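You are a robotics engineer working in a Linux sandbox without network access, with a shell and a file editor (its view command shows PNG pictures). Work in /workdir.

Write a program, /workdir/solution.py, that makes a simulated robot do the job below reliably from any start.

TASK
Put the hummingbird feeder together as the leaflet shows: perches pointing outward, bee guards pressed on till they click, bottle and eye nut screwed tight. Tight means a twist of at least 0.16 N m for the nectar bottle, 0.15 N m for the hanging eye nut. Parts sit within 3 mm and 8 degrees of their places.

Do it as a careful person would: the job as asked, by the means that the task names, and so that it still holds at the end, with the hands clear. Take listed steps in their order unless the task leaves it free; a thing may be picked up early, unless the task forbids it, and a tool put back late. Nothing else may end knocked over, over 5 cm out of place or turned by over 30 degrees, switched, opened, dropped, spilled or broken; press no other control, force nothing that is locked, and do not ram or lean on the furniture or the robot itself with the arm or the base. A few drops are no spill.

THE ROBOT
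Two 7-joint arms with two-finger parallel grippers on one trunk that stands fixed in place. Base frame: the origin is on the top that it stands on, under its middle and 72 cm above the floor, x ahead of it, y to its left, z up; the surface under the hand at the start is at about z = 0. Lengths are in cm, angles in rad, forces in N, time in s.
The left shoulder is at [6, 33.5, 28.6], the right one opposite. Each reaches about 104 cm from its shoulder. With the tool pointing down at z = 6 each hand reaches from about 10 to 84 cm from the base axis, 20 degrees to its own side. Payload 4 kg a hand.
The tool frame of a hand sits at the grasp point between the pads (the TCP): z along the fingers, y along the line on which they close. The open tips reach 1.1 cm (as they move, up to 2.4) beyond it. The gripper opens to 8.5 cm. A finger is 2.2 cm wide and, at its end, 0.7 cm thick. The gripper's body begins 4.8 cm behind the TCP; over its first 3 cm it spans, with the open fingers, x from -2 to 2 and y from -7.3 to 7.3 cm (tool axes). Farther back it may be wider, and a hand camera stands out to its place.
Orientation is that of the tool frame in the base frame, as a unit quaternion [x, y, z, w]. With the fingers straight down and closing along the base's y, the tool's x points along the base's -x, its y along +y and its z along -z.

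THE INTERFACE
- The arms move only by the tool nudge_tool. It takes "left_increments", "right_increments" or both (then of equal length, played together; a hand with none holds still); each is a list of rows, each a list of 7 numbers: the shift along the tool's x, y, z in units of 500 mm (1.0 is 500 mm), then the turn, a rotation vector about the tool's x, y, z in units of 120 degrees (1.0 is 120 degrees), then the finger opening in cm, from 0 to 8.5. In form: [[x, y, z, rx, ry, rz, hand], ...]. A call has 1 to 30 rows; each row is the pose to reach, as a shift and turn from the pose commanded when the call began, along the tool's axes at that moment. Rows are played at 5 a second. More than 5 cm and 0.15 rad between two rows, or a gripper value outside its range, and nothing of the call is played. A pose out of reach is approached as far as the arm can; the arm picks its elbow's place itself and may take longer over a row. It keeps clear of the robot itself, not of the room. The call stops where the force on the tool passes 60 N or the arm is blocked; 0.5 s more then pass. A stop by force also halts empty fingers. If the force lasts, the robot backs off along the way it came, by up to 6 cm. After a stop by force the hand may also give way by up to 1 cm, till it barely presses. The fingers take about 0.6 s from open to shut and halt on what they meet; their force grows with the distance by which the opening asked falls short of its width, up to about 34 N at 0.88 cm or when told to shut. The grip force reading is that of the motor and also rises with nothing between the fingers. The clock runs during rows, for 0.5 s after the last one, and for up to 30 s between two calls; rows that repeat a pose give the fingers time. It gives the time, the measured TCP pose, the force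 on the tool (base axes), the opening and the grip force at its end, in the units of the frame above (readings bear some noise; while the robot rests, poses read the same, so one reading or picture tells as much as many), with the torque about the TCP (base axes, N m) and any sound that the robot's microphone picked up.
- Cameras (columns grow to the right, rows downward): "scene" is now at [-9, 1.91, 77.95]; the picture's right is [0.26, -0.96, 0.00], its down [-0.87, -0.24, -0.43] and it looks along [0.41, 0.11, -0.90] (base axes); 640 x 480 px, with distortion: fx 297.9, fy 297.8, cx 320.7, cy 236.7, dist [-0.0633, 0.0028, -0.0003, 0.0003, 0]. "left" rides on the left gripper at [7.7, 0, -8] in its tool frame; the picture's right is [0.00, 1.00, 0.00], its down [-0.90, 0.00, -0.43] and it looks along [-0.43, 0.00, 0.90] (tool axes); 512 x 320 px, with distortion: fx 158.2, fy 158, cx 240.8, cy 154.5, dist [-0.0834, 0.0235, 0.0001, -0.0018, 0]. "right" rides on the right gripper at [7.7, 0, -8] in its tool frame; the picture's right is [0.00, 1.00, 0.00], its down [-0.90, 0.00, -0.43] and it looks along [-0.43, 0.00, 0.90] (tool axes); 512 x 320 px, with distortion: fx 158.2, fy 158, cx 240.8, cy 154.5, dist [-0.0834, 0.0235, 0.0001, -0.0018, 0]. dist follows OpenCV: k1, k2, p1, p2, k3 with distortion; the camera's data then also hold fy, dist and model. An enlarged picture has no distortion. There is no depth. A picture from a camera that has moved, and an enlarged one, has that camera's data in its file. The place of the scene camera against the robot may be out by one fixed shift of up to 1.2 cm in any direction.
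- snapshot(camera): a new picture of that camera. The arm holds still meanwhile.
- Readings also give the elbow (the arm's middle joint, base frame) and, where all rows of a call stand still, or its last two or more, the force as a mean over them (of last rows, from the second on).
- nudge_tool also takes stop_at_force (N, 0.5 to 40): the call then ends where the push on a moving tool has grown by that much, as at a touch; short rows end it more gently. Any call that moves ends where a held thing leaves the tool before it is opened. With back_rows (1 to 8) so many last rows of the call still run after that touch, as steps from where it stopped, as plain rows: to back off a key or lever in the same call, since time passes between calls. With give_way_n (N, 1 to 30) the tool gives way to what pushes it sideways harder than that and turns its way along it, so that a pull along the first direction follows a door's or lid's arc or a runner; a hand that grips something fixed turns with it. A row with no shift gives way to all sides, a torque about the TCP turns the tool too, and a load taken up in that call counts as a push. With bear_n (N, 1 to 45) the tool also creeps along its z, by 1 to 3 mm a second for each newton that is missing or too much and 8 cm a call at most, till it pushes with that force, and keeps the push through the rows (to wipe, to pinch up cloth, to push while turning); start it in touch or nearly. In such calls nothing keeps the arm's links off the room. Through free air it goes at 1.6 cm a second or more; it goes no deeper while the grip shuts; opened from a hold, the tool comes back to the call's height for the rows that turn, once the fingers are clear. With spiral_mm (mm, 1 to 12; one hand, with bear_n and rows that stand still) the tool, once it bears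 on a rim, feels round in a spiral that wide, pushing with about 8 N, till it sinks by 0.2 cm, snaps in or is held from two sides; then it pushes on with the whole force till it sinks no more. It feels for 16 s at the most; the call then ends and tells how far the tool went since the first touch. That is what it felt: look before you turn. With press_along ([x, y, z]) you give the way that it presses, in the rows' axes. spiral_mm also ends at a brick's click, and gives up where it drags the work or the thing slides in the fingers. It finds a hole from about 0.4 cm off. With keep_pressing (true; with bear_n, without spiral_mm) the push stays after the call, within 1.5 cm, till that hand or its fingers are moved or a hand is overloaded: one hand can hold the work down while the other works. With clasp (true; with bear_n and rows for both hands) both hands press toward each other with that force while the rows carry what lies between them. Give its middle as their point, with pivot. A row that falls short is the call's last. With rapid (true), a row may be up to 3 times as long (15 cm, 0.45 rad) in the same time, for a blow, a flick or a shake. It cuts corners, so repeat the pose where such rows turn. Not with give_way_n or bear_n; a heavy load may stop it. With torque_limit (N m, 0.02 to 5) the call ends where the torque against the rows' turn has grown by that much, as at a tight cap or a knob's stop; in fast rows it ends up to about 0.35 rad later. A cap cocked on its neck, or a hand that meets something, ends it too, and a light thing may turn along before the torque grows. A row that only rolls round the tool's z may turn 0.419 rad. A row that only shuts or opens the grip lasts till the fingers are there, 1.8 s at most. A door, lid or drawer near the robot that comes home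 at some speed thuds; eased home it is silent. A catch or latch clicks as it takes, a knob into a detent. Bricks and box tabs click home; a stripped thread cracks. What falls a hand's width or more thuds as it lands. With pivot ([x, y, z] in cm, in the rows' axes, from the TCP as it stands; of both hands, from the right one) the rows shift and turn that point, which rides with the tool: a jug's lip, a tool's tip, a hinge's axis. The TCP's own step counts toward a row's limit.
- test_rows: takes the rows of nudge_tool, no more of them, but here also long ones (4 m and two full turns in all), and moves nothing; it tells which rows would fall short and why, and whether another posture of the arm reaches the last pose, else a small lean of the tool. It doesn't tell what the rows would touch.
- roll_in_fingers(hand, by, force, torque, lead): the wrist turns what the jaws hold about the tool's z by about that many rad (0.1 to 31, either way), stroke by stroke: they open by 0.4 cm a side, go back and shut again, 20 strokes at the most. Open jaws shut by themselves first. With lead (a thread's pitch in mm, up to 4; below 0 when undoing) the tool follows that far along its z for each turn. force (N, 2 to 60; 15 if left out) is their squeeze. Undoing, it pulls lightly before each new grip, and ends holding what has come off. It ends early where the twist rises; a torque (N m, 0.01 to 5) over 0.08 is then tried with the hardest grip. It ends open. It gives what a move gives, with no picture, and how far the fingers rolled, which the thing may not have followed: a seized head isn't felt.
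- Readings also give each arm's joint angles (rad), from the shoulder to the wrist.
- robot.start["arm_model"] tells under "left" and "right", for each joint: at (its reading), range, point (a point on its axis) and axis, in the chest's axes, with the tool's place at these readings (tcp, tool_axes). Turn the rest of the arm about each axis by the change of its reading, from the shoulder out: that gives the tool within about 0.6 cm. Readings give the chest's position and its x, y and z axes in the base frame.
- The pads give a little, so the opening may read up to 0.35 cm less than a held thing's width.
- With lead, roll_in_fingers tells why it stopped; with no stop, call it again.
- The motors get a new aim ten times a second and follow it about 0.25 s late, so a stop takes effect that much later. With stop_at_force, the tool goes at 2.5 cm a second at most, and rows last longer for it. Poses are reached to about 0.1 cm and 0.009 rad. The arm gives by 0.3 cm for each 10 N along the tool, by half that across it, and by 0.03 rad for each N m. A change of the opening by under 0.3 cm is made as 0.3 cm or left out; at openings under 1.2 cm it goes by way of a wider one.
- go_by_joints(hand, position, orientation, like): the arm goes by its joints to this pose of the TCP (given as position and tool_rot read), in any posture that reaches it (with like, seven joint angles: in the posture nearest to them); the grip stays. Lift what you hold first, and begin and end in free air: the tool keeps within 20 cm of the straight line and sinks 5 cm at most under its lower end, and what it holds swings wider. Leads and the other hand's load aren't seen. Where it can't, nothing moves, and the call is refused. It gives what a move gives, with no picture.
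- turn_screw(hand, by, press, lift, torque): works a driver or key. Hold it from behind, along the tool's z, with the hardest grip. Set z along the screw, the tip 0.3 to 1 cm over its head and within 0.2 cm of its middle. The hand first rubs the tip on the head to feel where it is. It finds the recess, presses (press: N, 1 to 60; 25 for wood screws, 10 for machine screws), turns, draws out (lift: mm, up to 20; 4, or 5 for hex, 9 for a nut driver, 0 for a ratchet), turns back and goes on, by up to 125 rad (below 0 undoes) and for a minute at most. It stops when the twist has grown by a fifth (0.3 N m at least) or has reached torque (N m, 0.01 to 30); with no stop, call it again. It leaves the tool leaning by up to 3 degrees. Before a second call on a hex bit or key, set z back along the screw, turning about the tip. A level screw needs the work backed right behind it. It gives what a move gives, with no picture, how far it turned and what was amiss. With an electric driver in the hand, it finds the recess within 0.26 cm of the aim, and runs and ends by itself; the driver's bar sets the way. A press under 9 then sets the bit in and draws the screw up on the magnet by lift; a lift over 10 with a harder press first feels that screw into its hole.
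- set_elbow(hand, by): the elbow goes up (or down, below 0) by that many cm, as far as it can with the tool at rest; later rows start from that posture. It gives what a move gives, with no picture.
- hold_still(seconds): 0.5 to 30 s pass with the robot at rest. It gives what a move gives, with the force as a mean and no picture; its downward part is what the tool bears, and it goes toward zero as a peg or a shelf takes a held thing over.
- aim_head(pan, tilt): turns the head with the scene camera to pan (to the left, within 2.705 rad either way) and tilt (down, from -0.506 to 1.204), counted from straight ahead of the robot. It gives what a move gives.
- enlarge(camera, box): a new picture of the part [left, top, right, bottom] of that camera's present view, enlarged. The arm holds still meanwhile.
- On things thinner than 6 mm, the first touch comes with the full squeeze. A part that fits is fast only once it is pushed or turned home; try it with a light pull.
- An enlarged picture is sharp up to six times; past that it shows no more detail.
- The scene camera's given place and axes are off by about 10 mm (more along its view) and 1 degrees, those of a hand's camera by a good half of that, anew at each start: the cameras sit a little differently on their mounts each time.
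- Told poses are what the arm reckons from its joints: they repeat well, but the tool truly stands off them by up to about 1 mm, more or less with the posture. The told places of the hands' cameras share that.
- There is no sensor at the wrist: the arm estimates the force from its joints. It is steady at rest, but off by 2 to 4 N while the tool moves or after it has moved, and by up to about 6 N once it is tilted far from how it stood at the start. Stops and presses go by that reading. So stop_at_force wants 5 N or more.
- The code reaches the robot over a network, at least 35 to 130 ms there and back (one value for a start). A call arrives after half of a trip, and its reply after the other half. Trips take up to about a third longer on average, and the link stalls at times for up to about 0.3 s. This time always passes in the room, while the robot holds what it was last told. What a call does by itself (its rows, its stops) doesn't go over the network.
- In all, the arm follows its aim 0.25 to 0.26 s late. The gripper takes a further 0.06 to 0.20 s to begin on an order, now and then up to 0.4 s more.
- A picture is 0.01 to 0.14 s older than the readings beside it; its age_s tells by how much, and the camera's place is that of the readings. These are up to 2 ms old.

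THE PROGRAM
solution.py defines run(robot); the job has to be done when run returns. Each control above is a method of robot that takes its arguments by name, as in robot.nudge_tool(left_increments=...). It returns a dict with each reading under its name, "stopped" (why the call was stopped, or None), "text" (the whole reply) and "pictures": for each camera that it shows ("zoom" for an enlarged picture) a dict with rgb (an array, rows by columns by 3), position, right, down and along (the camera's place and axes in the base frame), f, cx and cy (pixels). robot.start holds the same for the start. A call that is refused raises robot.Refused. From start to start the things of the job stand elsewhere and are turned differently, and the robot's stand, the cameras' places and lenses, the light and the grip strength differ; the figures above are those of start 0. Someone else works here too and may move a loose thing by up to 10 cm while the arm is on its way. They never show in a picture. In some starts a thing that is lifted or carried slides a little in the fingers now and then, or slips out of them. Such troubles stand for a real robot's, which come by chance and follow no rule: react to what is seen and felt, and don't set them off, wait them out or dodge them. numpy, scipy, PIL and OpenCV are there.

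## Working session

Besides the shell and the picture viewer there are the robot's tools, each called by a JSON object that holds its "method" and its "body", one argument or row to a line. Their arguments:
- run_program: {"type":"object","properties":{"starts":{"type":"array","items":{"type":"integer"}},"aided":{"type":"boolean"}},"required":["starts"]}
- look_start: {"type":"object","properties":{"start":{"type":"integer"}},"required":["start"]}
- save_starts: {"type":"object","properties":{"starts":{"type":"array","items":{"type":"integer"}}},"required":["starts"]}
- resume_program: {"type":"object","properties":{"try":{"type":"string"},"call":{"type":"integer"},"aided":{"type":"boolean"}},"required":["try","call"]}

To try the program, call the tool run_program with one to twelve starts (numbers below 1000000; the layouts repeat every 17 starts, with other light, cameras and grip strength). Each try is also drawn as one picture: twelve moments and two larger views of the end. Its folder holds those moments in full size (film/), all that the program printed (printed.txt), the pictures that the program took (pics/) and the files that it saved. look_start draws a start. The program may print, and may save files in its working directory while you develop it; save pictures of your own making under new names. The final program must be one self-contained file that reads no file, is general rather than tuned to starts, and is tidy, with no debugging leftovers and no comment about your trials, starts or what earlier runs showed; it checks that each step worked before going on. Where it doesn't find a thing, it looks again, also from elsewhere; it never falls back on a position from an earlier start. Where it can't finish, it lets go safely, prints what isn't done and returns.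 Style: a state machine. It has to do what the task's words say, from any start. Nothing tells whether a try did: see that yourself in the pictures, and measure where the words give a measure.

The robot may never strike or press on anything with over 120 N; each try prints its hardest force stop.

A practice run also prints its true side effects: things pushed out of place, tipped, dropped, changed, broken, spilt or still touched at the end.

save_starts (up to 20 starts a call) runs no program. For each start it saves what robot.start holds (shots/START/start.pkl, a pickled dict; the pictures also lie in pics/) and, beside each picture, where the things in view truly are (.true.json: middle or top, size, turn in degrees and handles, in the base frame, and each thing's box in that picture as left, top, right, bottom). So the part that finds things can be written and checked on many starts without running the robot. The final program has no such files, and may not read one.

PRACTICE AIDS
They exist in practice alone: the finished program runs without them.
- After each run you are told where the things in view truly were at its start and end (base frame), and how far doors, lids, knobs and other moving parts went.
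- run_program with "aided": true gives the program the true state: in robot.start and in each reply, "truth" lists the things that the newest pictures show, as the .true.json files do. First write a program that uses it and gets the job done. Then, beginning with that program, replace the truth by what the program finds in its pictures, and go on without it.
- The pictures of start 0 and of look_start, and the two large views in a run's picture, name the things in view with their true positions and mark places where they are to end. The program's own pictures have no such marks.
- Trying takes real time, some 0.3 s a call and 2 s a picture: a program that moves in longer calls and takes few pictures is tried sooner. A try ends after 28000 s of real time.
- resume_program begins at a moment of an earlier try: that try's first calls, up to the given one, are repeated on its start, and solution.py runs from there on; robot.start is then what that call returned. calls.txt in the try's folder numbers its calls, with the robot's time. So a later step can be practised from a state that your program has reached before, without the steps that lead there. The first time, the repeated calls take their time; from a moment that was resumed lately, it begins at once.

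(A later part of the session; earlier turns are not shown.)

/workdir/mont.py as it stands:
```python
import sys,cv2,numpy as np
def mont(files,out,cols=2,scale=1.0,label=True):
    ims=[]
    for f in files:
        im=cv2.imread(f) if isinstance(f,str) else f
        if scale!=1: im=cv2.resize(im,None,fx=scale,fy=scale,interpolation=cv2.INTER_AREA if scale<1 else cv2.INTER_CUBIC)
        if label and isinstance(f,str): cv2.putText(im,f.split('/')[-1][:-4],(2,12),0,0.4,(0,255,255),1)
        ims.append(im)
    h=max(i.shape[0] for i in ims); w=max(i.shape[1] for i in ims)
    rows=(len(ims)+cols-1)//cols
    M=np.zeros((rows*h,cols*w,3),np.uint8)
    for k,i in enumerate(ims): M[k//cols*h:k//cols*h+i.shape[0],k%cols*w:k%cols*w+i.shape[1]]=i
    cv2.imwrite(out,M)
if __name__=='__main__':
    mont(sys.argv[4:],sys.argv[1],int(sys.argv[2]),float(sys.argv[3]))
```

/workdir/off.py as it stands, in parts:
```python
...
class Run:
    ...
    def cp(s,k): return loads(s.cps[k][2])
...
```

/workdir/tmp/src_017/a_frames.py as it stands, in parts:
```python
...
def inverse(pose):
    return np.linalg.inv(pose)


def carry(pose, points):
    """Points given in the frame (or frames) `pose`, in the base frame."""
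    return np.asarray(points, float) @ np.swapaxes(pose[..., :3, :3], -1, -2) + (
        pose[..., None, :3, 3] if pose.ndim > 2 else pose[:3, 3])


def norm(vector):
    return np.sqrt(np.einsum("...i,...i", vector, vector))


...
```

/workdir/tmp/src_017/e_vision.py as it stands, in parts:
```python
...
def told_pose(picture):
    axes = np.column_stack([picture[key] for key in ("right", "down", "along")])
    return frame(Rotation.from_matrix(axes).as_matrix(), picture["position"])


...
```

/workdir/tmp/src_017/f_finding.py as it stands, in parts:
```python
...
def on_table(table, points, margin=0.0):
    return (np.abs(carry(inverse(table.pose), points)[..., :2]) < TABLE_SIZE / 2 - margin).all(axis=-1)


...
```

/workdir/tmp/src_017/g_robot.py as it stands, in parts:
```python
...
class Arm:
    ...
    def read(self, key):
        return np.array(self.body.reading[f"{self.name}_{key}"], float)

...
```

View /workdir/runs/017_start82/film.png

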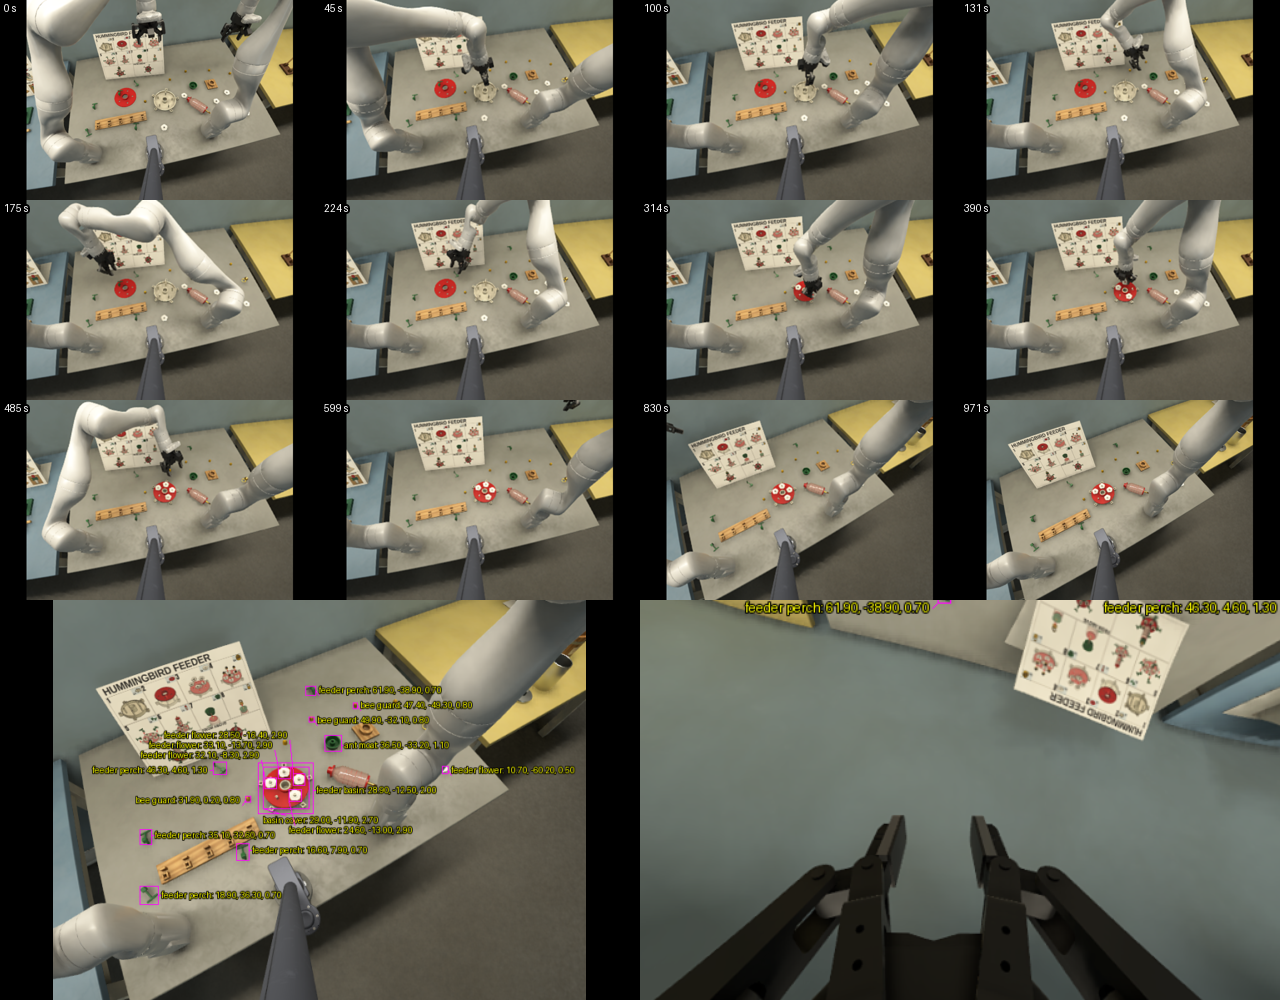

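```bash
cd /workdir && export OMP_NUM_THREADS=1 && cat > tmp/w1.py <<'E'
exec(open('off.py').read())
R=Run('017_start82')
P=np.array([10.7,-60.2,.5])
for k,(n,name,b) in enumerate(R.cps):
    if name in('search','take_stock','resurvey') or k==4:
        j=R.cp(k); w=j.world
        print(k,n,name,'hints',[(a.name[:3],*np.rint(s[:2]).astype(int).tolist()) for a,s in w.hints if a.colour=='white'][:9],'visit',w.visits[norm(w.cells-P).argmin()] if len(w.cells) else None, 'mean',w.visits.mean().round(2) if len(w.cells) else None, (w.visits<.6).sum() if len(w.cells) else None)
print(w.table.pose, on_table(w.table,P[None],2),len(w.cells))
for n in R.shots:
    nm,k,r=R.calls[n]
    if k['camera']=='scene': continue
    p=r['pictures']['zoom']; T=told_pose(p); l=carry(inverse(T),P)
    if l[2]>0:
        px=l[:2]/l[2]*p['f']+[p['cx'],p['cy']]
        if 0<px[0]<2*p['cx'] and 0<px[1]<2*p['cy']: print(n,k['camera'],px,l[2],p['f']/l[2])
E
python tmp/w1.py; sed -n 1,155p src/f_finding.py
```

```text
2 54 take_stock hints [] visit None mean None None
4 54 look hints [('flo', 23, -44), ('flo', 18, 36), ('flo', 17, 8), ('flo', 35, 32), ('flo', 51, 5)] visit 0.0 mean 0.35 609
36 160 search hints [('flo', 23, -44), ('flo', 18, 36), ('flo', 17, 8), ('flo', 35, 32), ('flo', 45, 3), ('flo', 40, 4), ('flo', 44, 7), ('flo', 42, 2), ('flo', 37, -39)] visit 0.0 mean 0.52 488
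38 166 search hints [('flo', 23, -44), ('flo', 18, 36), ('flo', 17, 8), ('flo', 35, 32), ('flo', 45, 3), ('flo', 40, 4), ('flo', 44, 7), ('flo', 42, 2), ('flo', 37, -39)] visit 0.0 mean 0.55 481
56 228 search hints [('flo', 18, 36), ('flo', 17, 8), ('flo', 35, 32), ('flo', 45, 3), ('flo', 40, 4), ('flo', 44, 7), ('flo', 42, 2), ('flo', 27, -66), ('flo', 37, -42)] visit 0.0 mean 0.65 441
58 231 search hints [('flo', 18, 36), ('flo', 17, 8), ('flo', 35, 32), ('flo', 45, 3), ('flo', 40, 4), ('flo', 44, 7), ('flo', 42, 2), ('flo', 27, -66), ('flo', 28, -27)] visit 0.0 mean 0.68 437
60 234 search hints [('flo', 18, 36), ('flo', 17, 8), ('flo', 35, 32), ('flo', 45, 3), ('flo', 40, 4), ('flo', 44, 7), ('flo', 42, 2), ('flo', 27, -66), ('flo', 27, -25)] visit 0.0 mean 0.7 428
62 239 resurvey hints [('flo', 18, 36), ('flo', 17, 8), ('flo', 35, 32), ('flo', 45, 3), ('flo', 40, 4), ('flo', 44, 7), ('flo', 42, 2), ('flo', 27, -66)] visit 0.0 mean 0.73 428
64 251 search hints [('flo', 27, -66), ('flo', 18, 36), ('flo', 17, 8), ('flo', 35, 32), ('flo', 51, 5)] visit 0.0 mean 0.73 428
66 254 search hints [('flo', 27, -66), ('flo', 18, 36), ('flo', 17, 8), ('flo', 35, 32)] visit 0.0 mean 0.74 418
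72 267 search hints [('flo', 27, -66), ('flo', 17, 8), ('flo', 19, 34), ('flo', 36, 32), ('flo', 18, 37)] visit 0.0 mean 0.84 381
74 272 search hints [('flo', 27, -66), ('flo', 17, 8), ('flo', 36, 32), ('flo', 26, 28), ('flo', 19, 35)] visit 0.0 mean 0.86 378
76 275 search hints [('flo', 27, -66), ('flo', 17, 8), ('flo', 37, 31), ('flo', 17, 36)] visit 0.0 mean 0.88 377
78 278 search hints [('flo', 27, -66), ('flo', 37, 31), ('flo', 17, 36), ('flo', 26, 18), ('flo', 26, 14), ('flo', 26, 11), ('flo', 17, 9), ('flo', 26, 21)] visit 0.0 mean 0.9 364
80 281 search hints [('flo', 27, -66), ('flo', 37, 31), ('flo', 17, 36), ('flo', 36, 32)] visit 0.0 mean 0.92 364
82 286 search hints [('flo', 37, 31), ('flo', 17, 36), ('flo', 36, 32), ('flo', 27, -66)] visit 0.0 mean 0.94 352
84 289 search hints [('flo', 37, 31), ('flo', 17, 36), ('flo', 36, 32), ('flo', 26, -66)] visit 0.0 mean 0.97 347
86 294 search hints [('flo', 17, 36), ('flo', 26, -66), ('flo', 18, 36), ('flo', 36, 32)] visit 0.0 mean 1.0 347
88 297 search hints [('flo', 17, 36), ('flo', 26, -66), ('flo', 18, 36), ('flo', 36, 33)] visit 0.0 mean 1.03 345
90 302 resurvey hints [('flo', 26, -66), ('flo', 36, 33), ('flo', 19, 34)] visit 0.0 mean 1.05 344
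92 314 search hints [('flo', 26, -66), ('flo', 36, 33), ('flo', 18, 36), ('flo', 17, 9), ('flo', 15, -38), ('flo', 51, 5), ('flo', 16, -35), ('flo', 16, 39), ('flo', 46, 5)] visit 0.0 mean 1.05 344
94 318 search hints [('flo', 26, -66), ('flo', 36, 33), ('flo', 18, 36), ('flo', 17, 9), ('flo', 51, 5), ('flo', 16, 39), ('flo', 46, 5), ('flo', 32, -31)] visit 0.0 mean 1.06 342
96 323 search hints [('flo', 26, -66), ('flo', 36, 33), ('flo', 18, 36), ('flo', 17, 9), ('flo', 51, 5), ('flo', 16, 39), ('flo', 46, 5)] visit 0.0 mean 1.09 340
98 326 search hints [('flo', 26, -66), ('flo', 36, 33), ('flo', 18, 36), ('flo', 17, 9), ('flo', 16, 39), ('flo', 47, 4)] visit 0.0 mean 1.12 335
100 331 search hints [('flo', 26, -66), ('flo', 36, 33), ('flo', 17, 9), ('flo', 47, 4), ('flo', 18, 36)] visit 0.0 mean 1.14 331
102 334 search hints [('flo', 26, -66), ('flo', 36, 33), ('flo', 47, 4), ('flo', 18, 36), ('flo', 24, -1), ('flo', -4, 5), ('flo', 18, 7), ('flo', 3, -6)] visit 0.0 mean 1.17 322
104 337 search hints [('flo', 26, -66), ('flo', 36, 33), ('flo', 47, 4), ('flo', 18, 36), ('flo', 24, -1), ('flo', -4, 5), ('flo', 18, 7)] visit 0.0 mean 1.19 318
106 340 search hints [('flo', 26, -66), ('flo', 36, 33), ('flo', 47, 4), ('flo', 18, 36), ('flo', 24, -1), ('flo', 18, 7), ('flo', 6, -1)] visit 0.0 mean 1.2 314
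108 343 search hints [('flo', 26, -66), ('flo', 36, 33), ('flo', 47, 4), ('flo', 18, 36), ('flo', 24, -1), ('flo', 18, 7)] visit 0.0 mean 1.23 314
110 347 search hints [('flo', 26, -66), ('flo', 36, 33), ('flo', 47, 4), ('flo', 18, 36), ('flo', 17, 8), ('flo', 33, 1), ('flo', 13, 8)] visit 0.0 mean 1.24 314
112 350 search hints [('flo', 26, -66), ('flo', 36, 33), ('flo', 47, 4), ('flo', 18, 36), ('flo', 17, 8), ('flo', 13, 8), ('flo', 37, -9)] visit 0.0 mean 1.27 314
114 354 resurvey hints [('flo', 26, -66), ('flo', 36, 33), ('flo', 47, 4), ('flo', 18, 36), ('flo', 17, 8), ('flo', 13, 8), ('flo', 22, -6), ('flo', 26, -3)] visit 0.0 mean 1.29 306
116 365 search hints [('flo', 26, -66), ('flo', 36, 33), ('flo', 17, 8), ('flo', 35, 31), ('flo', 18, 7), ('flo', 51, 5), ('flo', 18, 36)] visit 0.0 mean 1.29 306
118 369 search hints [('flo', 26, -66), ('flo', 36, 33), ('flo', 17, 8), ('flo', 35, 31), ('flo', 18, 7), ('flo', 51, 5), ('flo', 18, 36), ('flo', 19, 33)] visit 0.0 mean 1.31 304
122 378 search hints [('flo', 26, -66), ('flo', 36, 33), ('flo', 17, 8), ('flo', 18, 7), ('flo', 51, 5), ('flo', 18, 36), ('flo', 19, 33), ('flo', 78, -2), ('flo', 58, -19)] visit 0.0 mean 1.39 294
124 381 search hints [('flo', 26, -66), ('flo', 36, 33), ('flo', 17, 8), ('flo', 18, 7), ('flo', 51, 5), ('flo', 18, 36), ('flo', 19, 33), ('flo', 58, -19), ('flo', 48, 2)] visit 0.0 mean 1.39 294
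132 398 search hints [('flo', 26, -66), ('flo', 36, 33), ('flo', 17, 8), ('flo', 18, 7), ('flo', 51, 5), ('flo', 18, 36), ('flo', 19, 33), ('flo', 58, -19), ('flo', 48, 2)] visit 0.0 mean 1.42 276
134 401 search hints [('flo', 26, -66), ('flo', 36, 33), ('flo', 17, 8), ('flo', 18, 7), ('flo', 18, 36), ('flo', 19, 33), ('flo', 58, -19), ('flo', 36, 32), ('flo', 78, -10)] visit 0.0 mean 1.46 275
136 405 search hints [('flo', 26, -66), ('flo', 36, 33), ('flo', 17, 8), ('flo', 18, 7), ('flo', 18, 36), ('flo', 19, 33), ('flo', 58, -19), ('flo', 36, 32), ('flo', 78, -10)] visit 0.0 mean 1.48 274
138 409 search hints [('flo', 26, -66), ('flo', 36, 33), ('flo', 17, 8), ('flo', 18, 7), ('flo', 18, 36), ('flo', 19, 33), ('flo', 58, -19), ('flo', 36, 32), ('flo', 78, -10)] visit 0.0 mean 1.5 274
140 413 search hints [('flo', 26, -66), ('flo', 36, 33), ('flo', 17, 8), ('flo', 18, 7), ('flo', 18, 36), ('flo', 19, 33), ('flo', 36, 32), ('flo', 78, -10), ('flo', 78, 0)] visit 0.0 mean 1.53 254
142 418 search hints [('flo', 26, -66), ('flo', 36, 33), ('flo', 17, 8), ('flo', 18, 7), ('flo', 18, 36), ('flo', 19, 33), ('flo', 36, 32), ('flo', 78, -10), ('flo', 78, 0)] visit 0.0 mean 1.55 254
[[ -0.     1.     0.    36.44]
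 [ -1.    -0.    -0.   -13.12]
 [ -0.    -0.     1.    -0.01]
 [  0.     0.     0.     1.  ]] [ True] 609
21 left [154.33 404.69] 52.58776628556899 5.246467372311872
33 right [436.84 384.22] 48.08001337173296 5.738351149507087
111 right [256.21 458.68] 46.50128886614645 7.528823577508997
137 right [425.36 480.21] 49.96293714213623 6.991182263890927
150 right [365.31 318.74] 40.46218166728677 4.626542422732216
159 right [369.99 367.04] 40.929402153436364 4.940213864888413
171 right [469.08 421.45] 38.399604096767185 10.221459549710412
174 right [321.84 335.43] 32.4541633422699 10.787521967759758
175 right [439.7  606.04] 32.46227083271943 28.103394389787198
286 right [187.02 349.77] 32.70795163586507 11.990967956854353
318 left [ 45.1  333.15] 54.83837004538152 12.268781866478234
334 right [407.38 422.22] 75.5062155451565 5.194274367590901

# ---------------------------------------------------------------- finding things

GOOD, SURE = 0.45, 0.62


def stitch(tiles, size=(1920, 1440)):
    """One picture made of enlarged parts of the same view, the middle one in the middle of the list."""
    def lens(picture):
        return np.array([[picture["f"], 0, picture["cx"]], [0, picture["f"], picture["cy"]], [0, 0, 1]])

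    whole = dict(tiles[len(tiles) // 2], cx=size[0] / 2, cy=size[1] / 2, rgb=np.zeros((*size[::-1], 3), np.uint8))
    for tile in tiles:
        mapping = lens(whole) @ told_pose(whole)[:3, :3].T @ told_pose(tile)[:3, :3] @ np.linalg.inv(lens(tile))
        part = cv2.warpPerspective(np.ascontiguousarray(tile["rgb"]), mapping, size, borderMode=cv2.BORDER_REPLICATE)
        filled = cv2.warpPerspective(np.ones(tile["rgb"].shape[:2], np.uint8), mapping, size) > 0
        shared = filled & whole["rgb"].any(axis=2)
        gain = np.median((whole["rgb"][shared] + 1.0) / (part[shared] + 1.0)) if shared.sum() > 500 else 1.0
        whole["rgb"][filled] = np.clip(part[filled] * gain, 1, 255)
    return whole


def polygon(corners, step):
    """Points along a closed line, and its directions there."""
    corners = np.asarray(corners, float)
    sides = np.roll(corners, -1, axis=0) - corners
    counts = np.ceil(norm(sides) / step).astype(int)
    points = [corner + np.outer((np.arange(n) + 0.5) / n, side) for corner, side, n in zip(corners, sides, counts)]
    return np.vstack(points), np.repeat(unit(sides), counts, axis=0)


def circle(radius, height, count=40):
    return [(radius * np.cos(a), radius * np.sin(a), height) for a in np.arange(count) * 2 * PI / count]


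def grid(middle, reach, step):
    """Points on the table about a middle."""
    steps = np.arange(-reach, reach + step / 2, step)
    return np.array([(middle[0] + x, middle[1] + y, 0.0) for x in steps for y in steps])


def vote(view, line, spots, yaws, shrink, apart=5.0, count=4):
    """The poses on the table at which a line of edges agrees best with the picture."""
    field = np.pad(view.field(shrink) * np.isinf(view.depth[::shrink, ::shrink, None]), ((1, 1), (1, 1), (0, 0)))
    scores = np.zeros((len(yaws), len(spots)))
    offsets = (spots @ view.pose[:3, :3]).astype(np.float32)
    for row, yaw in zip(scores, yaws):
        points = view.local(carry(turn(Z * yaw), line[0])).astype(np.float32)
        for point, way in zip(points, carry(turn(Z * yaw), line[1]) @ view.pose[:3, :3]):
            local = offsets + point
            cells = np.clip(view.pixels(local) / shrink + 1.5, 0, np.array(field.shape[1::-1]) - 1).astype(int)
            nx, ny = local[:, 1] * way[2] - local[:, 2] * way[1], local[:, 2] * way[0] - local[:, 0] * way[2]
            fx, fy = field[cells[:, 1], cells[:, 0]].T
            row += (fx * (nx * nx - ny * ny) + fy * 2 * nx * ny) / (nx * nx + ny * ny + 1e-9)
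    poses = []
    while len(poses) < count and scores.max() > 0:
        yaw, spot = np.unravel_index(scores.argmax(), scores.shape)
        poses.append(shift(spots[spot]) @ turn(Z * yaws[yaw]))
        scores[:, norm(spots - spots[spot]) < apart] = 0
    return poses


def reaches_for(view, thing, doubt):
    """Search widths in pixels for a fit that starts up to `doubt` cm off."""
    scale = view.scale(thing.middle)
    return np.geomspace(max(doubt * scale, 2.0), max(0.03 * scale, 1.2), 4 if doubt * scale > 4 else 3)


def best_spin(view, thing, others, reach=0.4):
    """Turns a thing about its own z axis, and slides it, to where its edges agree best."""
    start, tried = thing.pose, []
    count = int(np.clip(thing.kind.period * thing.solid.radius / 0.35, 5, 16))
    for spin in wrap(np.arange(count) * thing.kind.period / count, thing.kind.period):
        thing.pose = start @ turn(Z * spin)
        tried.append((slide(view, thing, reach, others), thing.pose))
    thing.pose = max(tried, key=lambda pair: pair[0])[1]


def find_table(view):
    corners = np.array([(-1, -1, 0), (1, -1, 0), (1, 1, 0), (-1, 1, 0)]) * np.r_[TABLE_SIZE / 2, 0]
    spots = grid((25, 0), 60, 2.5)
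    spots = spots[(norm(spots) < 62) & (spots[:, 0] > -10)]
    coarse = view.around(view.on_level(view.size / 2, 0), 999, 3)
    tones = np.dstack(hues(coarse.rgb))

    def tones_at(points):
        return sample(tones, coarse.project(points[coarse.open_to(points)])[None])[0]

    grey = np.median(tones_at(grid((25, 0), 20, 2)), axis=0)
    tables = [Thing(TABLE, pose, 3.0) for pose in vote(view, polygon(corners, 7), spots, np.arange(0, PI, 2 * DEG), 12, count=6)]
    for table in tables:
        fit([table.expect((3, 3, 0.02, 0.001, 0.001, 0.1))], [coarse], (6, 4, 3))
        border = tones_at(np.vstack([carry(table.pose, polygon(corners - inset * np.sign(corners), 2)[0]) for inset in (3, 6)]))
        table.score *= table.seen * np.mean((np.abs(border - grey) < (0.07, 0.07, 0.6)).all(axis=1)) ** 3
    return max(tables, key=lambda table: table.score, default=None)


def on_table(table, points, margin=0.0):
    return (np.abs(carry(inverse(table.pose), points)[..., :2]) < TABLE_SIZE / 2 - margin).all(axis=-1)


def find_leaflet(view, table):
    sheet = carry(SHEET, [(0, -21.2, 0), (0, 21.2, 0), (0, 21.2, 30.3), (0, -21.2, 30.3)])
    spots = grid(table.middle, 76, 1.5)
    spots = spots[on_table(table, spots, 8)]
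    coarse = view.around(table.middle, 999, 4)
    found = []
    for back in heading(table.pose) + np.array([PI / 2, -PI / 2]):
        for pose in vote(view, polygon(sheet, 4), spots, back + np.arange(-45, 46, 3) * DEG, 9, count=3):
            found.append(Thing(LEAFLET, pose, 3.0))
            fit([found[-1].expect((3, 3, 0.02, 0.001, 0.001, 0.2))], [coarse], (6, 4, 2))
    printed = np.maximum(coarse.stain("red"), coarse.stain("green"))
    found = [thing for thing in found if printed[coarse.silhouette(shapes([thing]))].sum() > 100]
    return max(found, key=lambda thing: thing.score * thing.seen, default=None)


def find_basin(view, spots, others=(), riders=()):
    """The basin, standing at one of the spots on the table; riders are (kind, pose in its frame) pairs."""
    rim = polygon(circle(7.2, 2.35) if riders else circle(6.82, 2.0), 2)
    scale = view.scale(spots.mean(axis=0))
    found = []
    for pose in vote(view, rim, spots, [0.0], int(np.clip(0.5 * scale, 2, 14))):
        basin = Thing(BASIN, pose)
        near = view.around(basin.middle, 12, 14)
        best_spin(near, basin, [*others, *(Thing(kind, pose @ seat) for kind, seat in riders if not seat[:2, 3].any())], 0.8)
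        tops = [Thing(kind, basin.pose @ seat) for kind, seat in riders[:1]]
        fit([basin.expect(FLAT)], [near], reaches_for(near, basin, 0.3), others, riders=tops)
        basin.score = np.mean([thing.score * min(2 * thing.seen, 1) for thing in (basin, *tops)])
        found.append(basin)
    return max(found, key=lambda thing: thing.score, default=None)


def sight_basin(view, basin):
    """The bare basin's pose as one view alone shows it, not far from where it was."""
    found, trials = find_basin(view, grid(basin.middle, 6, 0.4)), []
    if not found:
        raise Trouble("the basin is no longer where it was")
    for depth in (0, -1, 1):
        trials.append(Thing(BASIN, shift(depth * unit(found.middle - view.pose[:3, 3])) @ found.pose))
        fit([trials[-1].expect(FREE)], [view], (5, 3, 2, 1.2))
        if trials[-1].score > 0.7:
            break
    return BASIN.twin_near(max(trials, key=lambda trial: trial.score).pose, basin.pose)


def calibrate_eye(eye, views, poses, basin):
    """Fits a camera's correction and the basin's pose to views and what each shows; tells whether they agree."""
    for attempt in range(4):
        basin.pose = align_eye(eye, views, [sight_basin(view, basin) for view in views] if attempt else poses, BASIN.solid)
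        fit([basin.expect(FLAT)], views, (4, 2, 1.2), eyes=[eye])
        if basin.score > 0.68:
            break
    return basin.score > 0.55
```

```bash
cd /workdir && export OMP_NUM_THREADS=1 && sed -n 169,370p src/f_finding.py && cat vm.py && python vm.py 017_start82 3 1.0 171 174 175 286 283 54 
```

```text
def unexplained(view, colour, things):
    """The stain of a colour that none of the things accounts for, and the pixels that tell nothing."""
    def painted(kinds):
        return view.silhouette([(solid, thing.pose) for thing in things if thing.kind in kinds
                                for paint, solid in thing.kind.paints if paint == colour], rim)

    rim = 1 + 0.2 * view.scale(view.on_level(view.size / 2, 0))
    robot = np.isfinite(view.depth) | view.silhouette(view.screens, rim)
    taken = painted((*BY_SIZE, LEAFLET))
    if colour == "white":
        covered = view.silhouette(shapes(thing for thing in things if thing.kind is COVER))
        taken |= robot | (painted([BASIN]) & ~covered)
    tall = [thing for thing in things if thing.kind not in (COVER, RACK, STAND, BASIN)]
    return view.stain(colour) * ~taken, taken | robot | view.silhouette(shapes(tall))


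def level_at(view, spot, others):
    """The height of the flat top that a view shows where it shows a spot."""
    levels = [(thing, thing.pose[2, 3] + DECKS[thing.kind]) for thing in others if thing.kind in DECKS]
    return max((level for thing, level in levels
                if thing.distance(view.on_level(view.project([spot]), level), 1.0)[0] < 0.3), default=0.0)


def shadows(view, kind, spot, reach, others):
    """Poses about a spot whose silhouettes cover most of the unexplained stain, the likeliest first."""
    size = kind.solid.radius
    near = view.around(spot, size + reach + 1, min(14 / size, 0.8 / kind.spacing))
    stain, blank = (cv2.resize(np.float32(image), tuple(near.size), interpolation=cv2.INTER_AREA)
                    for image in unexplained(view.around(spot, size + reach + 1, 16), kind.colour, others))
    worth = np.where(blank > 0.5, 1.2 * stain - 0.2, 2 * stain - 1 + 0.4 * (kind is MOAT))
    half, span = int(1.25 * size * near.scale(spot)) + 2, int(reach * near.scale(spot)) + 1
    corner = np.rint(near.project(spot)).astype(int) - half - span
    cells = np.stack(np.meshgrid(*[np.arange(2 * (half + span) + 1)] * 2), -1) + corner
    worth = cv2.remap(worth, np.float32(cells), None, cv2.INTER_NEAREST, borderValue=-0.1)
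    windows = np.lib.stride_tricks.sliding_window_view(worth, (2 * half + 1,) * 2).reshape((2 * span + 1) ** 2, -1)
    attitudes = shift(Z * level_at(view, spot, others) * (size < 4)) @ kind.attitudes
    middles, poses = carry(attitudes, [kind.solid.middle])[:, 0], attitudes.copy()
    poses[:, :3, 3] += near.on_level(near.project(spot), middles[:, 2:]) - middles
    lens = np.column_stack([near.focal * np.eye(3, 2), np.r_[near.centre - near.project(spot) + half + 0.5, 1]])
    cameras = np.float32(lens @ (inverse(near.pose) @ poses)[:, :3])
    cloud = np.float32(np.vstack([kind.solid.cloud.T, np.ones(len(kind.solid.cloud))]))
    stamps = np.zeros((len(poses), (2 * half + 1) ** 2), np.float32)
    for batch in np.array_split(np.arange(len(poses)), len(poses) // 100 + 1):
        rays = cameras[batch] @ cloud
        marks = np.clip(rays[:, :2] / np.maximum(rays[:, 2:], 1), 0, 2 * half).astype(np.int32)
        stamps[batch[:, None], marks[:, 1] * (2 * half + 1) + marks[:, 0]] = 1
    scores = stamps @ windows.T
    moves = np.column_stack(np.divmod(scores.argmax(axis=1), 2 * span + 1)[::-1]) - span
    places, scores = near.on_level(corner + half + span + moves, middles[:, 2:]), scores.max(axis=1)
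    likely = scores > np.maximum(0.6 * scores.max(), 0.1 * stamps.sum(axis=1))
    return [(shift(places[k] - middles[k]) @ attitudes[k], kind.ranks[k]) for k in np.argsort(-scores) if likely[k]]


def filled(view, thing, others):
    """How well a thing's silhouette and the stain of its colour agree."""
    near = view.around(thing.middle, thing.solid.radius + 1, 16)
    stain, blank = unexplained(near, thing.kind.colour, others)
    inside = near.silhouette([(thing.solid, thing.pose)])
    about = cv2.dilate(np.uint8(inside), np.ones((2 * int(0.5 * near.scale(thing.middle)) + 1,) * 2, np.uint8)) > 0
    telling = inside & (~blank | (stain > 0.5))
    return stain[telling].sum() / (max(telling.sum(), 0.6 * inside.sum()) + 0.5 * stain[about & ~inside].sum() + 4)


def rate(view, thing, others):
    """How well a fitted thing explains a view, from 0 to 1."""
    colour = filled(view, thing, others) if view.open_to(thing.middle) else 0.0
    return thing.score * min(1.0, colour / 0.7) * min(1.0, thing.seen / 0.4)


def neighbours(things, point, reach):
    return [thing for thing in things if norm(thing.middle - point) < reach + thing.solid.radius]


def varied(hints, kind, count):
    """The likeliest of the hints that differ from each other, beginning with the ways of lying at rest."""
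    long_axis = X if kind.period > PI else Z
    firsts = [hint for rank in (USUAL, RESTING) for hint in [hint for hint in hints if hint[1] == rank][:1]]
    chosen = []
    for pose, rank in firsts + hints[:300]:
        if len(chosen) < count and all(
                angle(pose[2, :3], other[2, :3]) + angle(pose[:3, :3] @ long_axis, other[:3, :3] @ long_axis) > 0.6
                for other, _ in chosen):
            chosen.append((pose, rank))
    return chosen


def readings(view, kind, spot, reach, others, guesses=(), tries=4):
    """Things of a kind, in different attitudes, that might explain a view about a spot; their scores tell how well."""
    size = kind.solid.radius
    others = neighbours(others, spot, size + reach + 8)
    hints = varied(shadows(view, kind, spot, reach, others), kind, tries)
    view = view.around(spot, size + reach + 1.5, 24 if size < 4 else 12)
    for pose, rank in hints[:1] + [(guess, LEANING) for guess in guesses] + hints[1:]:
        thing = Thing(kind, pose)
        if size < 4 and view.scale(spot) < 14:
            thing.score = filled(view, thing, others) - (0.07, 0.18, 0.24)[rank]
        else:
            if 0 < kind.period < PI / 2:
                best_spin(view, thing, others, 0.3 + 0.04 * size)
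            fit([thing.expect(FLAT if rank != LEANING and size > 4 else LOOSE)], [view],
                reaches_for(view, thing, 0.2 + 0.03 * size), others)
            thing = settled(view, thing, others)
            thing.score *= plausibility(thing)
        yield thing


def plausibility(thing):
    """Round parts are seldom found other than in their usual rest."""
    unusual = thing.kind.period < PI and abs(thing.pose[2, 2] - thing.kind.rests[0][2, 2]) > 0.15
    return 0.92 if unusual else 1.0


def recognise(view, kind, spot, reach, others, guesses=(), tries=4):
    """The thing of a kind that best explains a view about a spot."""
    found = []
    for thing in readings(view, kind, spot, reach, others, guesses, tries):
        found.append(thing)
        if thing.score > 0.65 and kind.period < PI:
            break
    return max(found, key=lambda thing: thing.score, default=None)


def cross_check(own, other, thing, others):
    """Refits a thing that was found in its own view to agree with another; its score tells how well it does."""
    toward = own.pose[:3, 3] - thing.middle
    poses = [shift(toward * lift / toward[2]) @ thing.pose for lift in sorted(np.arange(-1.5, 3.6, 0.3), key=abs)]
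    thing.pose = max(poses, key=lambda pose: filled(other, Thing(thing.kind, pose), others))
    views = [view.around(thing.middle, thing.solid.radius + 1, 24) for view in (own, other)]
    fit([thing.expect(LOOSE)], views, (8, 5, 3, 3), others)
    ratings = []
    for view in views:
        alone = Thing(thing.kind, thing.pose)
        fit([alone.expect((0.15, 0.15, 0.05, 0.02, 0.02, 0.03))], [view], (3, 2, 1.2), others)
        ratings.append(rate(view, alone, others))
    thing.score = np.mean(ratings) * plausibility(thing)
    return thing


def best_of_both(first, second, found, others):
    """The reading of a found thing that best explains two views of it."""
    checked = []
    for own, other, reach in ((first, second, 0.5), (second, first, 2.0)):
        things = list(readings(own, found.kind, found.middle, reach, others, [found.pose] * (own is first), 5))
        checked += [cross_check(own, other, thing, others) for thing in sorted(things, key=lambda thing: -thing.score)[:3]]
    return max(checked, key=lambda thing: thing.score)


def lies_flat(thing):
    """Whether a thing rests on the bare table."""
    pose, tip = thing.kind.at_rest(thing.pose)
    return tip < 0.12 and norm(pose[:3, 3] - thing.pose[:3, 3]) < 0.25


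def settled(view, thing, others):
    """The thing with its rating as score, laid flat on the table if that fits about as well."""
    thing.score = 0.9 * rate(view, thing, others)
    pose, tip = thing.kind.at_rest(thing.pose)
    if tip < 0.35:
        flat, eye = Thing(thing.kind, pose), view.pose[:3, 3]
        flat.pose = shift(eye + (thing.middle - eye) * (flat.middle - eye)[2] / (thing.middle - eye)[2] - flat.middle) @ pose
        give = 0.003 if abs(pose[2, 2]) > 0.99 else 0.04
        fit([flat.expect((1, 1, 0.08, give, give, 1))], [view], reaches_for(view, flat, 0.12)[-2:], others)
        flat.score = rate(view, flat, others)
        if flat.score > thing.score:
            return flat
    return thing


def discover(view, kind, things, table):
    """New things of a kind in a view, and the spots of stain that stay unexplained."""
    middle = view.on_level(view.size / 2, 0)
    small = view.around(middle, 999, 2.5)
    stain = unexplained(view.around(middle, 999, 8), kind.colour, things)[0]
    ground = small.on_level(np.stack(np.meshgrid(*map(np.arange, small.size)), -1), 0.8)
    stain = cv2.resize(stain, tuple(small.size), interpolation=cv2.INTER_AREA) * on_table(table, ground, 1.0)
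    size = kind.solid.radius
    found, odd = [], []
    for _ in range(2 * kind.count + 2):
        density = cv2.GaussianBlur(stain, (0, 0), min(0.5 * size, 2.0) * small.scale(middle))
        row, column = np.unravel_index(density.argmax(), density.shape)
        if density[row, column] < (0.09 if kind in (PERCH, NUT) else 0.16):
            break
        spot = ground[row, column]
        thing = recognise(view, kind, spot, 0.8 * size + 0.3, [*things, *found], tries=3)
        if thing is not None and thing.score > GOOD and not clashes(thing, [*things, *found]):
            found.append(thing)
            stain[small.silhouette(shapes([thing]), 1) | (norm(ground - spot) < 0.4)] = 0
        else:
            odd.append(spot)
            stain[norm(ground - spot) < max(size, 2.0)] = 0
    return found, odd


def clashes(thing, others):
    """Whether much of a thing would lie in the same place as another."""
    return any(np.mean(other.distance(thing.cloud[::7], 0.3) < 0.2) > 0.45 for other in neighbours(others, thing.middle, 0))
"""vm.py RUN cols scale n... : montage of overlays (n) or raw pictures (rN)"""
import sys,glob,cv2
from mont import mont
r=glob.glob(f'runs/{sys.argv[1]}*')[0]; ims=[]
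for n in sys.argv[4:]:
    im=cv2.imread(f'{r}/pics/{int(n[1:]):03d}_zoom.png' if n[0]=='r' else f'{r}/v{int(n):04d}.jpg')
    if im is None: print('no',n); continue
    if im.shape[1]>700: im=cv2.resize(im,None,fx=.45,fy=.45,interpolation=cv2.INTER_AREA)
    ims.append(im)
mont(ims,'tmp/a.png',int(sys.argv[2]),float(sys.argv[3]))
no 283[ WARN:0@0.035] global loadsave.cpp:275 findDecoder imread_('runs/017_start82/v0283.jpg'): can't open/read file: check file path/integrity
```

View /workdir/tmp/a.png

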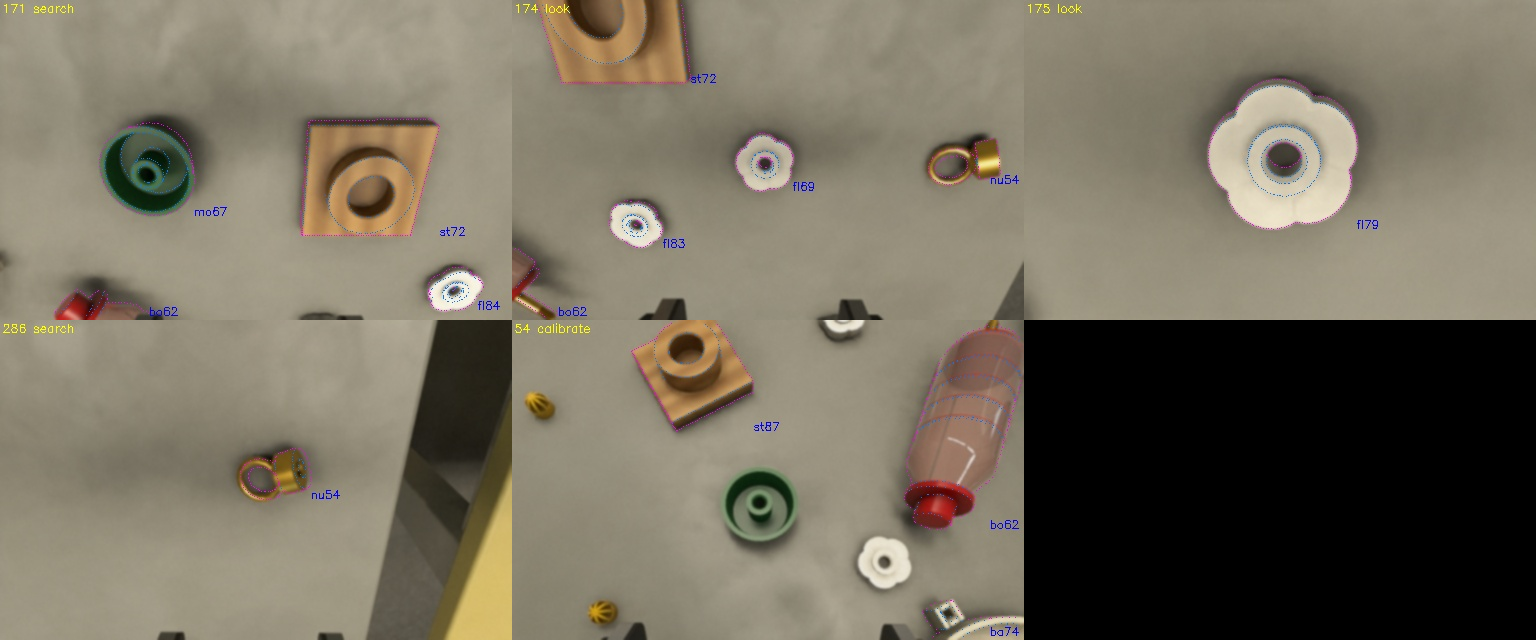

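```bash
cd /workdir && export OMP_NUM_THREADS=1 && grep -n "def stain" -A42 src/e_vision.py; for s in 68 70 73 78 79 80 81 83 84 86 88; do echo == $s clicks $(grep -c "click\|snap" runs/017_start$s/log.txt) $(grep 'twist\|stroke.*True' runs/017_start$s/log.txt | sed 's/ z .*idle/ idle/; s/ w .*//; s/^ *[0-9]* //' | tr '\n' ';'); done; grep -h refine_eye runs/017_start{68,70,73,82}/log.txt
```

```text
167:    def stain(self, colour):
168-        """How surely each pixel has a colour."""
169-        if colour not in self.made:
170-            red, yellow, light = hues(self.rgb)
171-            red, yellow = red - self.cast[0], yellow - self.cast[1]
172-            scale = self.scale(self.on_level(self.size / 2, 0))
173-            pad = np.ones((int(np.clip(0.9 * scale, 3, 60)),) * 2, np.uint8)
174-            if colour == "red":
175-                stain = ramp(red, 0.07, 0.18) * ramp(yellow - 0.2 * red, 0.15, 0.05)
176-            elif colour == "green":
177-                stain = ramp(red, -0.1, -0.3) * ramp(yellow, 0.0, 0.12)
178-                on_red = cv2.dilate(self.stain("red") * ramp(red, 0.5, 0.7), pad, iterations=2)
179-                stain = np.maximum(stain, on_red * cv2.dilate(stain, pad, iterations=3) * ramp(yellow, 0.12, 0.25))
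180-            elif colour == "gold":
181-                stain = ramp(yellow - red, 0.15, 0.4) * ramp(yellow, 0.35, 0.55) * ramp(red, -0.12, -0.02)
182-                pale = cv2.dilate(stain, pad) * ramp(yellow - red, 0.08, 0.2) * ramp(red, -0.12, -0.02) * ramp(light, 4.7, 4.9)
183-                glare = cv2.morphologyEx(stain, cv2.MORPH_CLOSE, pad) * ramp(light, 5.3, 5.4)
184-                stain = np.max([stain, pale, glare], axis=0)
185-            elif colour == "wood":
186-                stain = ramp(yellow, 0.1, 0.2) * ramp(red, 0.0, 0.06) * ramp(yellow - 0.3 * red, 0.0, 0.1)
187-            else:
188-                size = int(np.clip(2.4 * scale, 5, 250))
189-                lift = cv2.morphologyEx(light, cv2.MORPH_TOPHAT, np.ones((size, size), np.uint8))
190-                stain = ramp(lift, 0.1, 0.22) * ramp(np.hypot(red, yellow), 0.3, 0.2)
191-            self.made[colour] = (stain * ramp(light, 2.7, 3.0)).astype(np.float32)
192-        return self.made[colour]
193-
194-    def silhouette(self, solids, rim=0):
195-        """The pixels that the (solid, pose) pairs cover, widened by `rim` pixels."""
196-        mask = np.zeros(self.size[::-1], np.uint8)
197-        for solid, pose in solids:
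198-            local = self.local(carry(pose, solid.points))
199-            faces = solid.faces[solid.facing(carry(inverse(pose), self.pose[:3, 3]))]
200-            corners = np.clip(self.pixels(local), -2e4, 2e4)[faces[(local[faces, 2] > 0.5).all(axis=1)]]
201-            near = ((corners.max(axis=1) > 0) & (corners.min(axis=1) < self.size)).all(axis=1)
202-            for triangle in np.rint(corners[near] * 16).astype(np.int32):
203-                cv2.fillConvexPoly(mask, triangle, 1, shift=4)
204-        return cv2.dilate(mask, np.ones((2 * int(rim) + 1,) * 2, np.uint8)) > 0
205-
206-
207-def sample(image, pixels):
208-    """The image's values at pixels given as an (n, m, 2) array."""
209-    return cv2.remap(image, pixels.astype(np.float32), None, cv2.INTER_LINEAR, borderMode=cv2.BORDER_REPLICATE)
== 68 clicks 5 twist 0.36;stroke 2.48/3.15 turned 19.1 idle -0.01;twist 0.39;stroke 0.67/3.29 turned 38.3 idle -0.02;
== 70 clicks 5 twist 0.05;twist 0.31;twist 0.27;twist 0.52;stroke 2.44/3.15 turned 19.0 idle 0.12;twist 0.00;twist 0.32;stroke 0.40/3.15 turned 38.4 idle 0.06;
== 73 clicks 5 twist 0.53;stroke 2.43/3.15 turned 19.0 idle 0.10;twist 0.42;stroke 0.66/3.29 turned 38.3 idle 0.27;
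== 78 clicks 5 twist 0.19;twist 0.39;stroke 2.68/3.15 turned 19.2 idle 0.01;twist 0.04;twist 0.24;twist 0.35;stroke 0.24/3.31 turned 38.4 idle 0.02;
== 79 clicks 5 twist 0.42;stroke 2.27/3.15 turned 19.0 idle -0.02;twist 0.40;stroke 3.14/3.14 turned 38.2 idle 0.15;
== 80 clicks 5 twist 0.26;stroke 2.28/3.15 turned 18.9 idle 0.13;twist 0.09;twist 0.28;stroke 0.34/3.38 turned 38.0 idle 0.18;
== 81 clicks 5 twist 0.46;stroke 2.42/3.14 turned 19.1 idle 0.06;twist 0.48;stroke 0.99/3.14 turned 38.5 idle 0.03;
== 83 clicks 5 twist 0.20;twist 0.50;stroke 2.65/3.14 turned 19.1 idle 0.18;twist 0.33;stroke 0.29/3.15 turned 38.2 idle 0.32;
== 84 clicks 5 twist 0.57;stroke 2.34/3.15 turned 19.1 idle -0.01;twist 0.36;stroke 0.52/3.44 turned 38.1 idle 0.03;
== 86 clicks 5 twist 0.53;stroke 2.48/3.14 turned 19.0 idle -0.04;twist -0.11;twist -0.04;twist 0.32;stroke 0.85/3.37 turned 38.5 idle 0.12;
== 88 clicks 5 twist 0.07;twist 0.48;stroke 2.35/3.15 turned 19.1 idle -0.13;twist 0.25;twist 0.60;stroke 3.31/3.14 turned 38.5 idle -0.13;
   refine_eye [ 0.46 -0.31  0.86  0.55  0.17 -0.55] -> [ 0.34 -0.52  0.83  0.07  0.32  0.02]
   refine_eye [-0.06 -0.76  0.32 -0.38  0.3   0.35] -> [ 0.08 -0.71  0.34 -0.28  0.06 -0.03]
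   refine_eye [-0.06  0.08 -0.53  0.16  0.34 -0.2 ] -> [-0.19  0.01 -0.52  0.01  0.61 -0.07]
   refine_eye [-0.15  0.5   0.05  0.21  0.51 -0.2 ] -> [-0.18  0.61  0.08  0.48  0.56 -0.14]
   refine_eye [ 0.22  0.18  1.31 -0.07 -0.06 -0.68] -> [ 0.27  0.22  1.34  0.04 -0.18 -0.78]
   refine_eye [-0.18 -0.82 -0.47  0.08  0.39 -0.63] -> [-0.09 -0.9  -0.48 -0.1   0.23 -0.77]
   refine_eye [ 0.05 -0.18 -0.29  0.02 -0.22  0.14] -> [ 0.13 -0.01 -0.26  0.41 -0.37 -0.05]
   refine_eye [ 0.16  0.4  -0.12 -0.03 -0.1  -0.28] -> [ 0.14  0.08 -0.14 -0.71 -0.05 -0.27]
```

```bash
cd /workdir && export OMP_NUM_THREADS=1 && python vm.py 017_start82 3 1.0 254 257 262 272 278 374 && python - <<'E'
import cv2,numpy as np
ims=[cv2.imread(f'runs/017_start{s}/film.png')[600:,:640] for s in (68,70,73,78,79,80,81,83,84,86,88)]
ims.append(ims[0]*0)
cv2.imwrite('tmp/b.png',np.vstack([np.hstack(ims[k:k+3]) for k in range(0,12,3)]))
E
```

```text
(no output)
```

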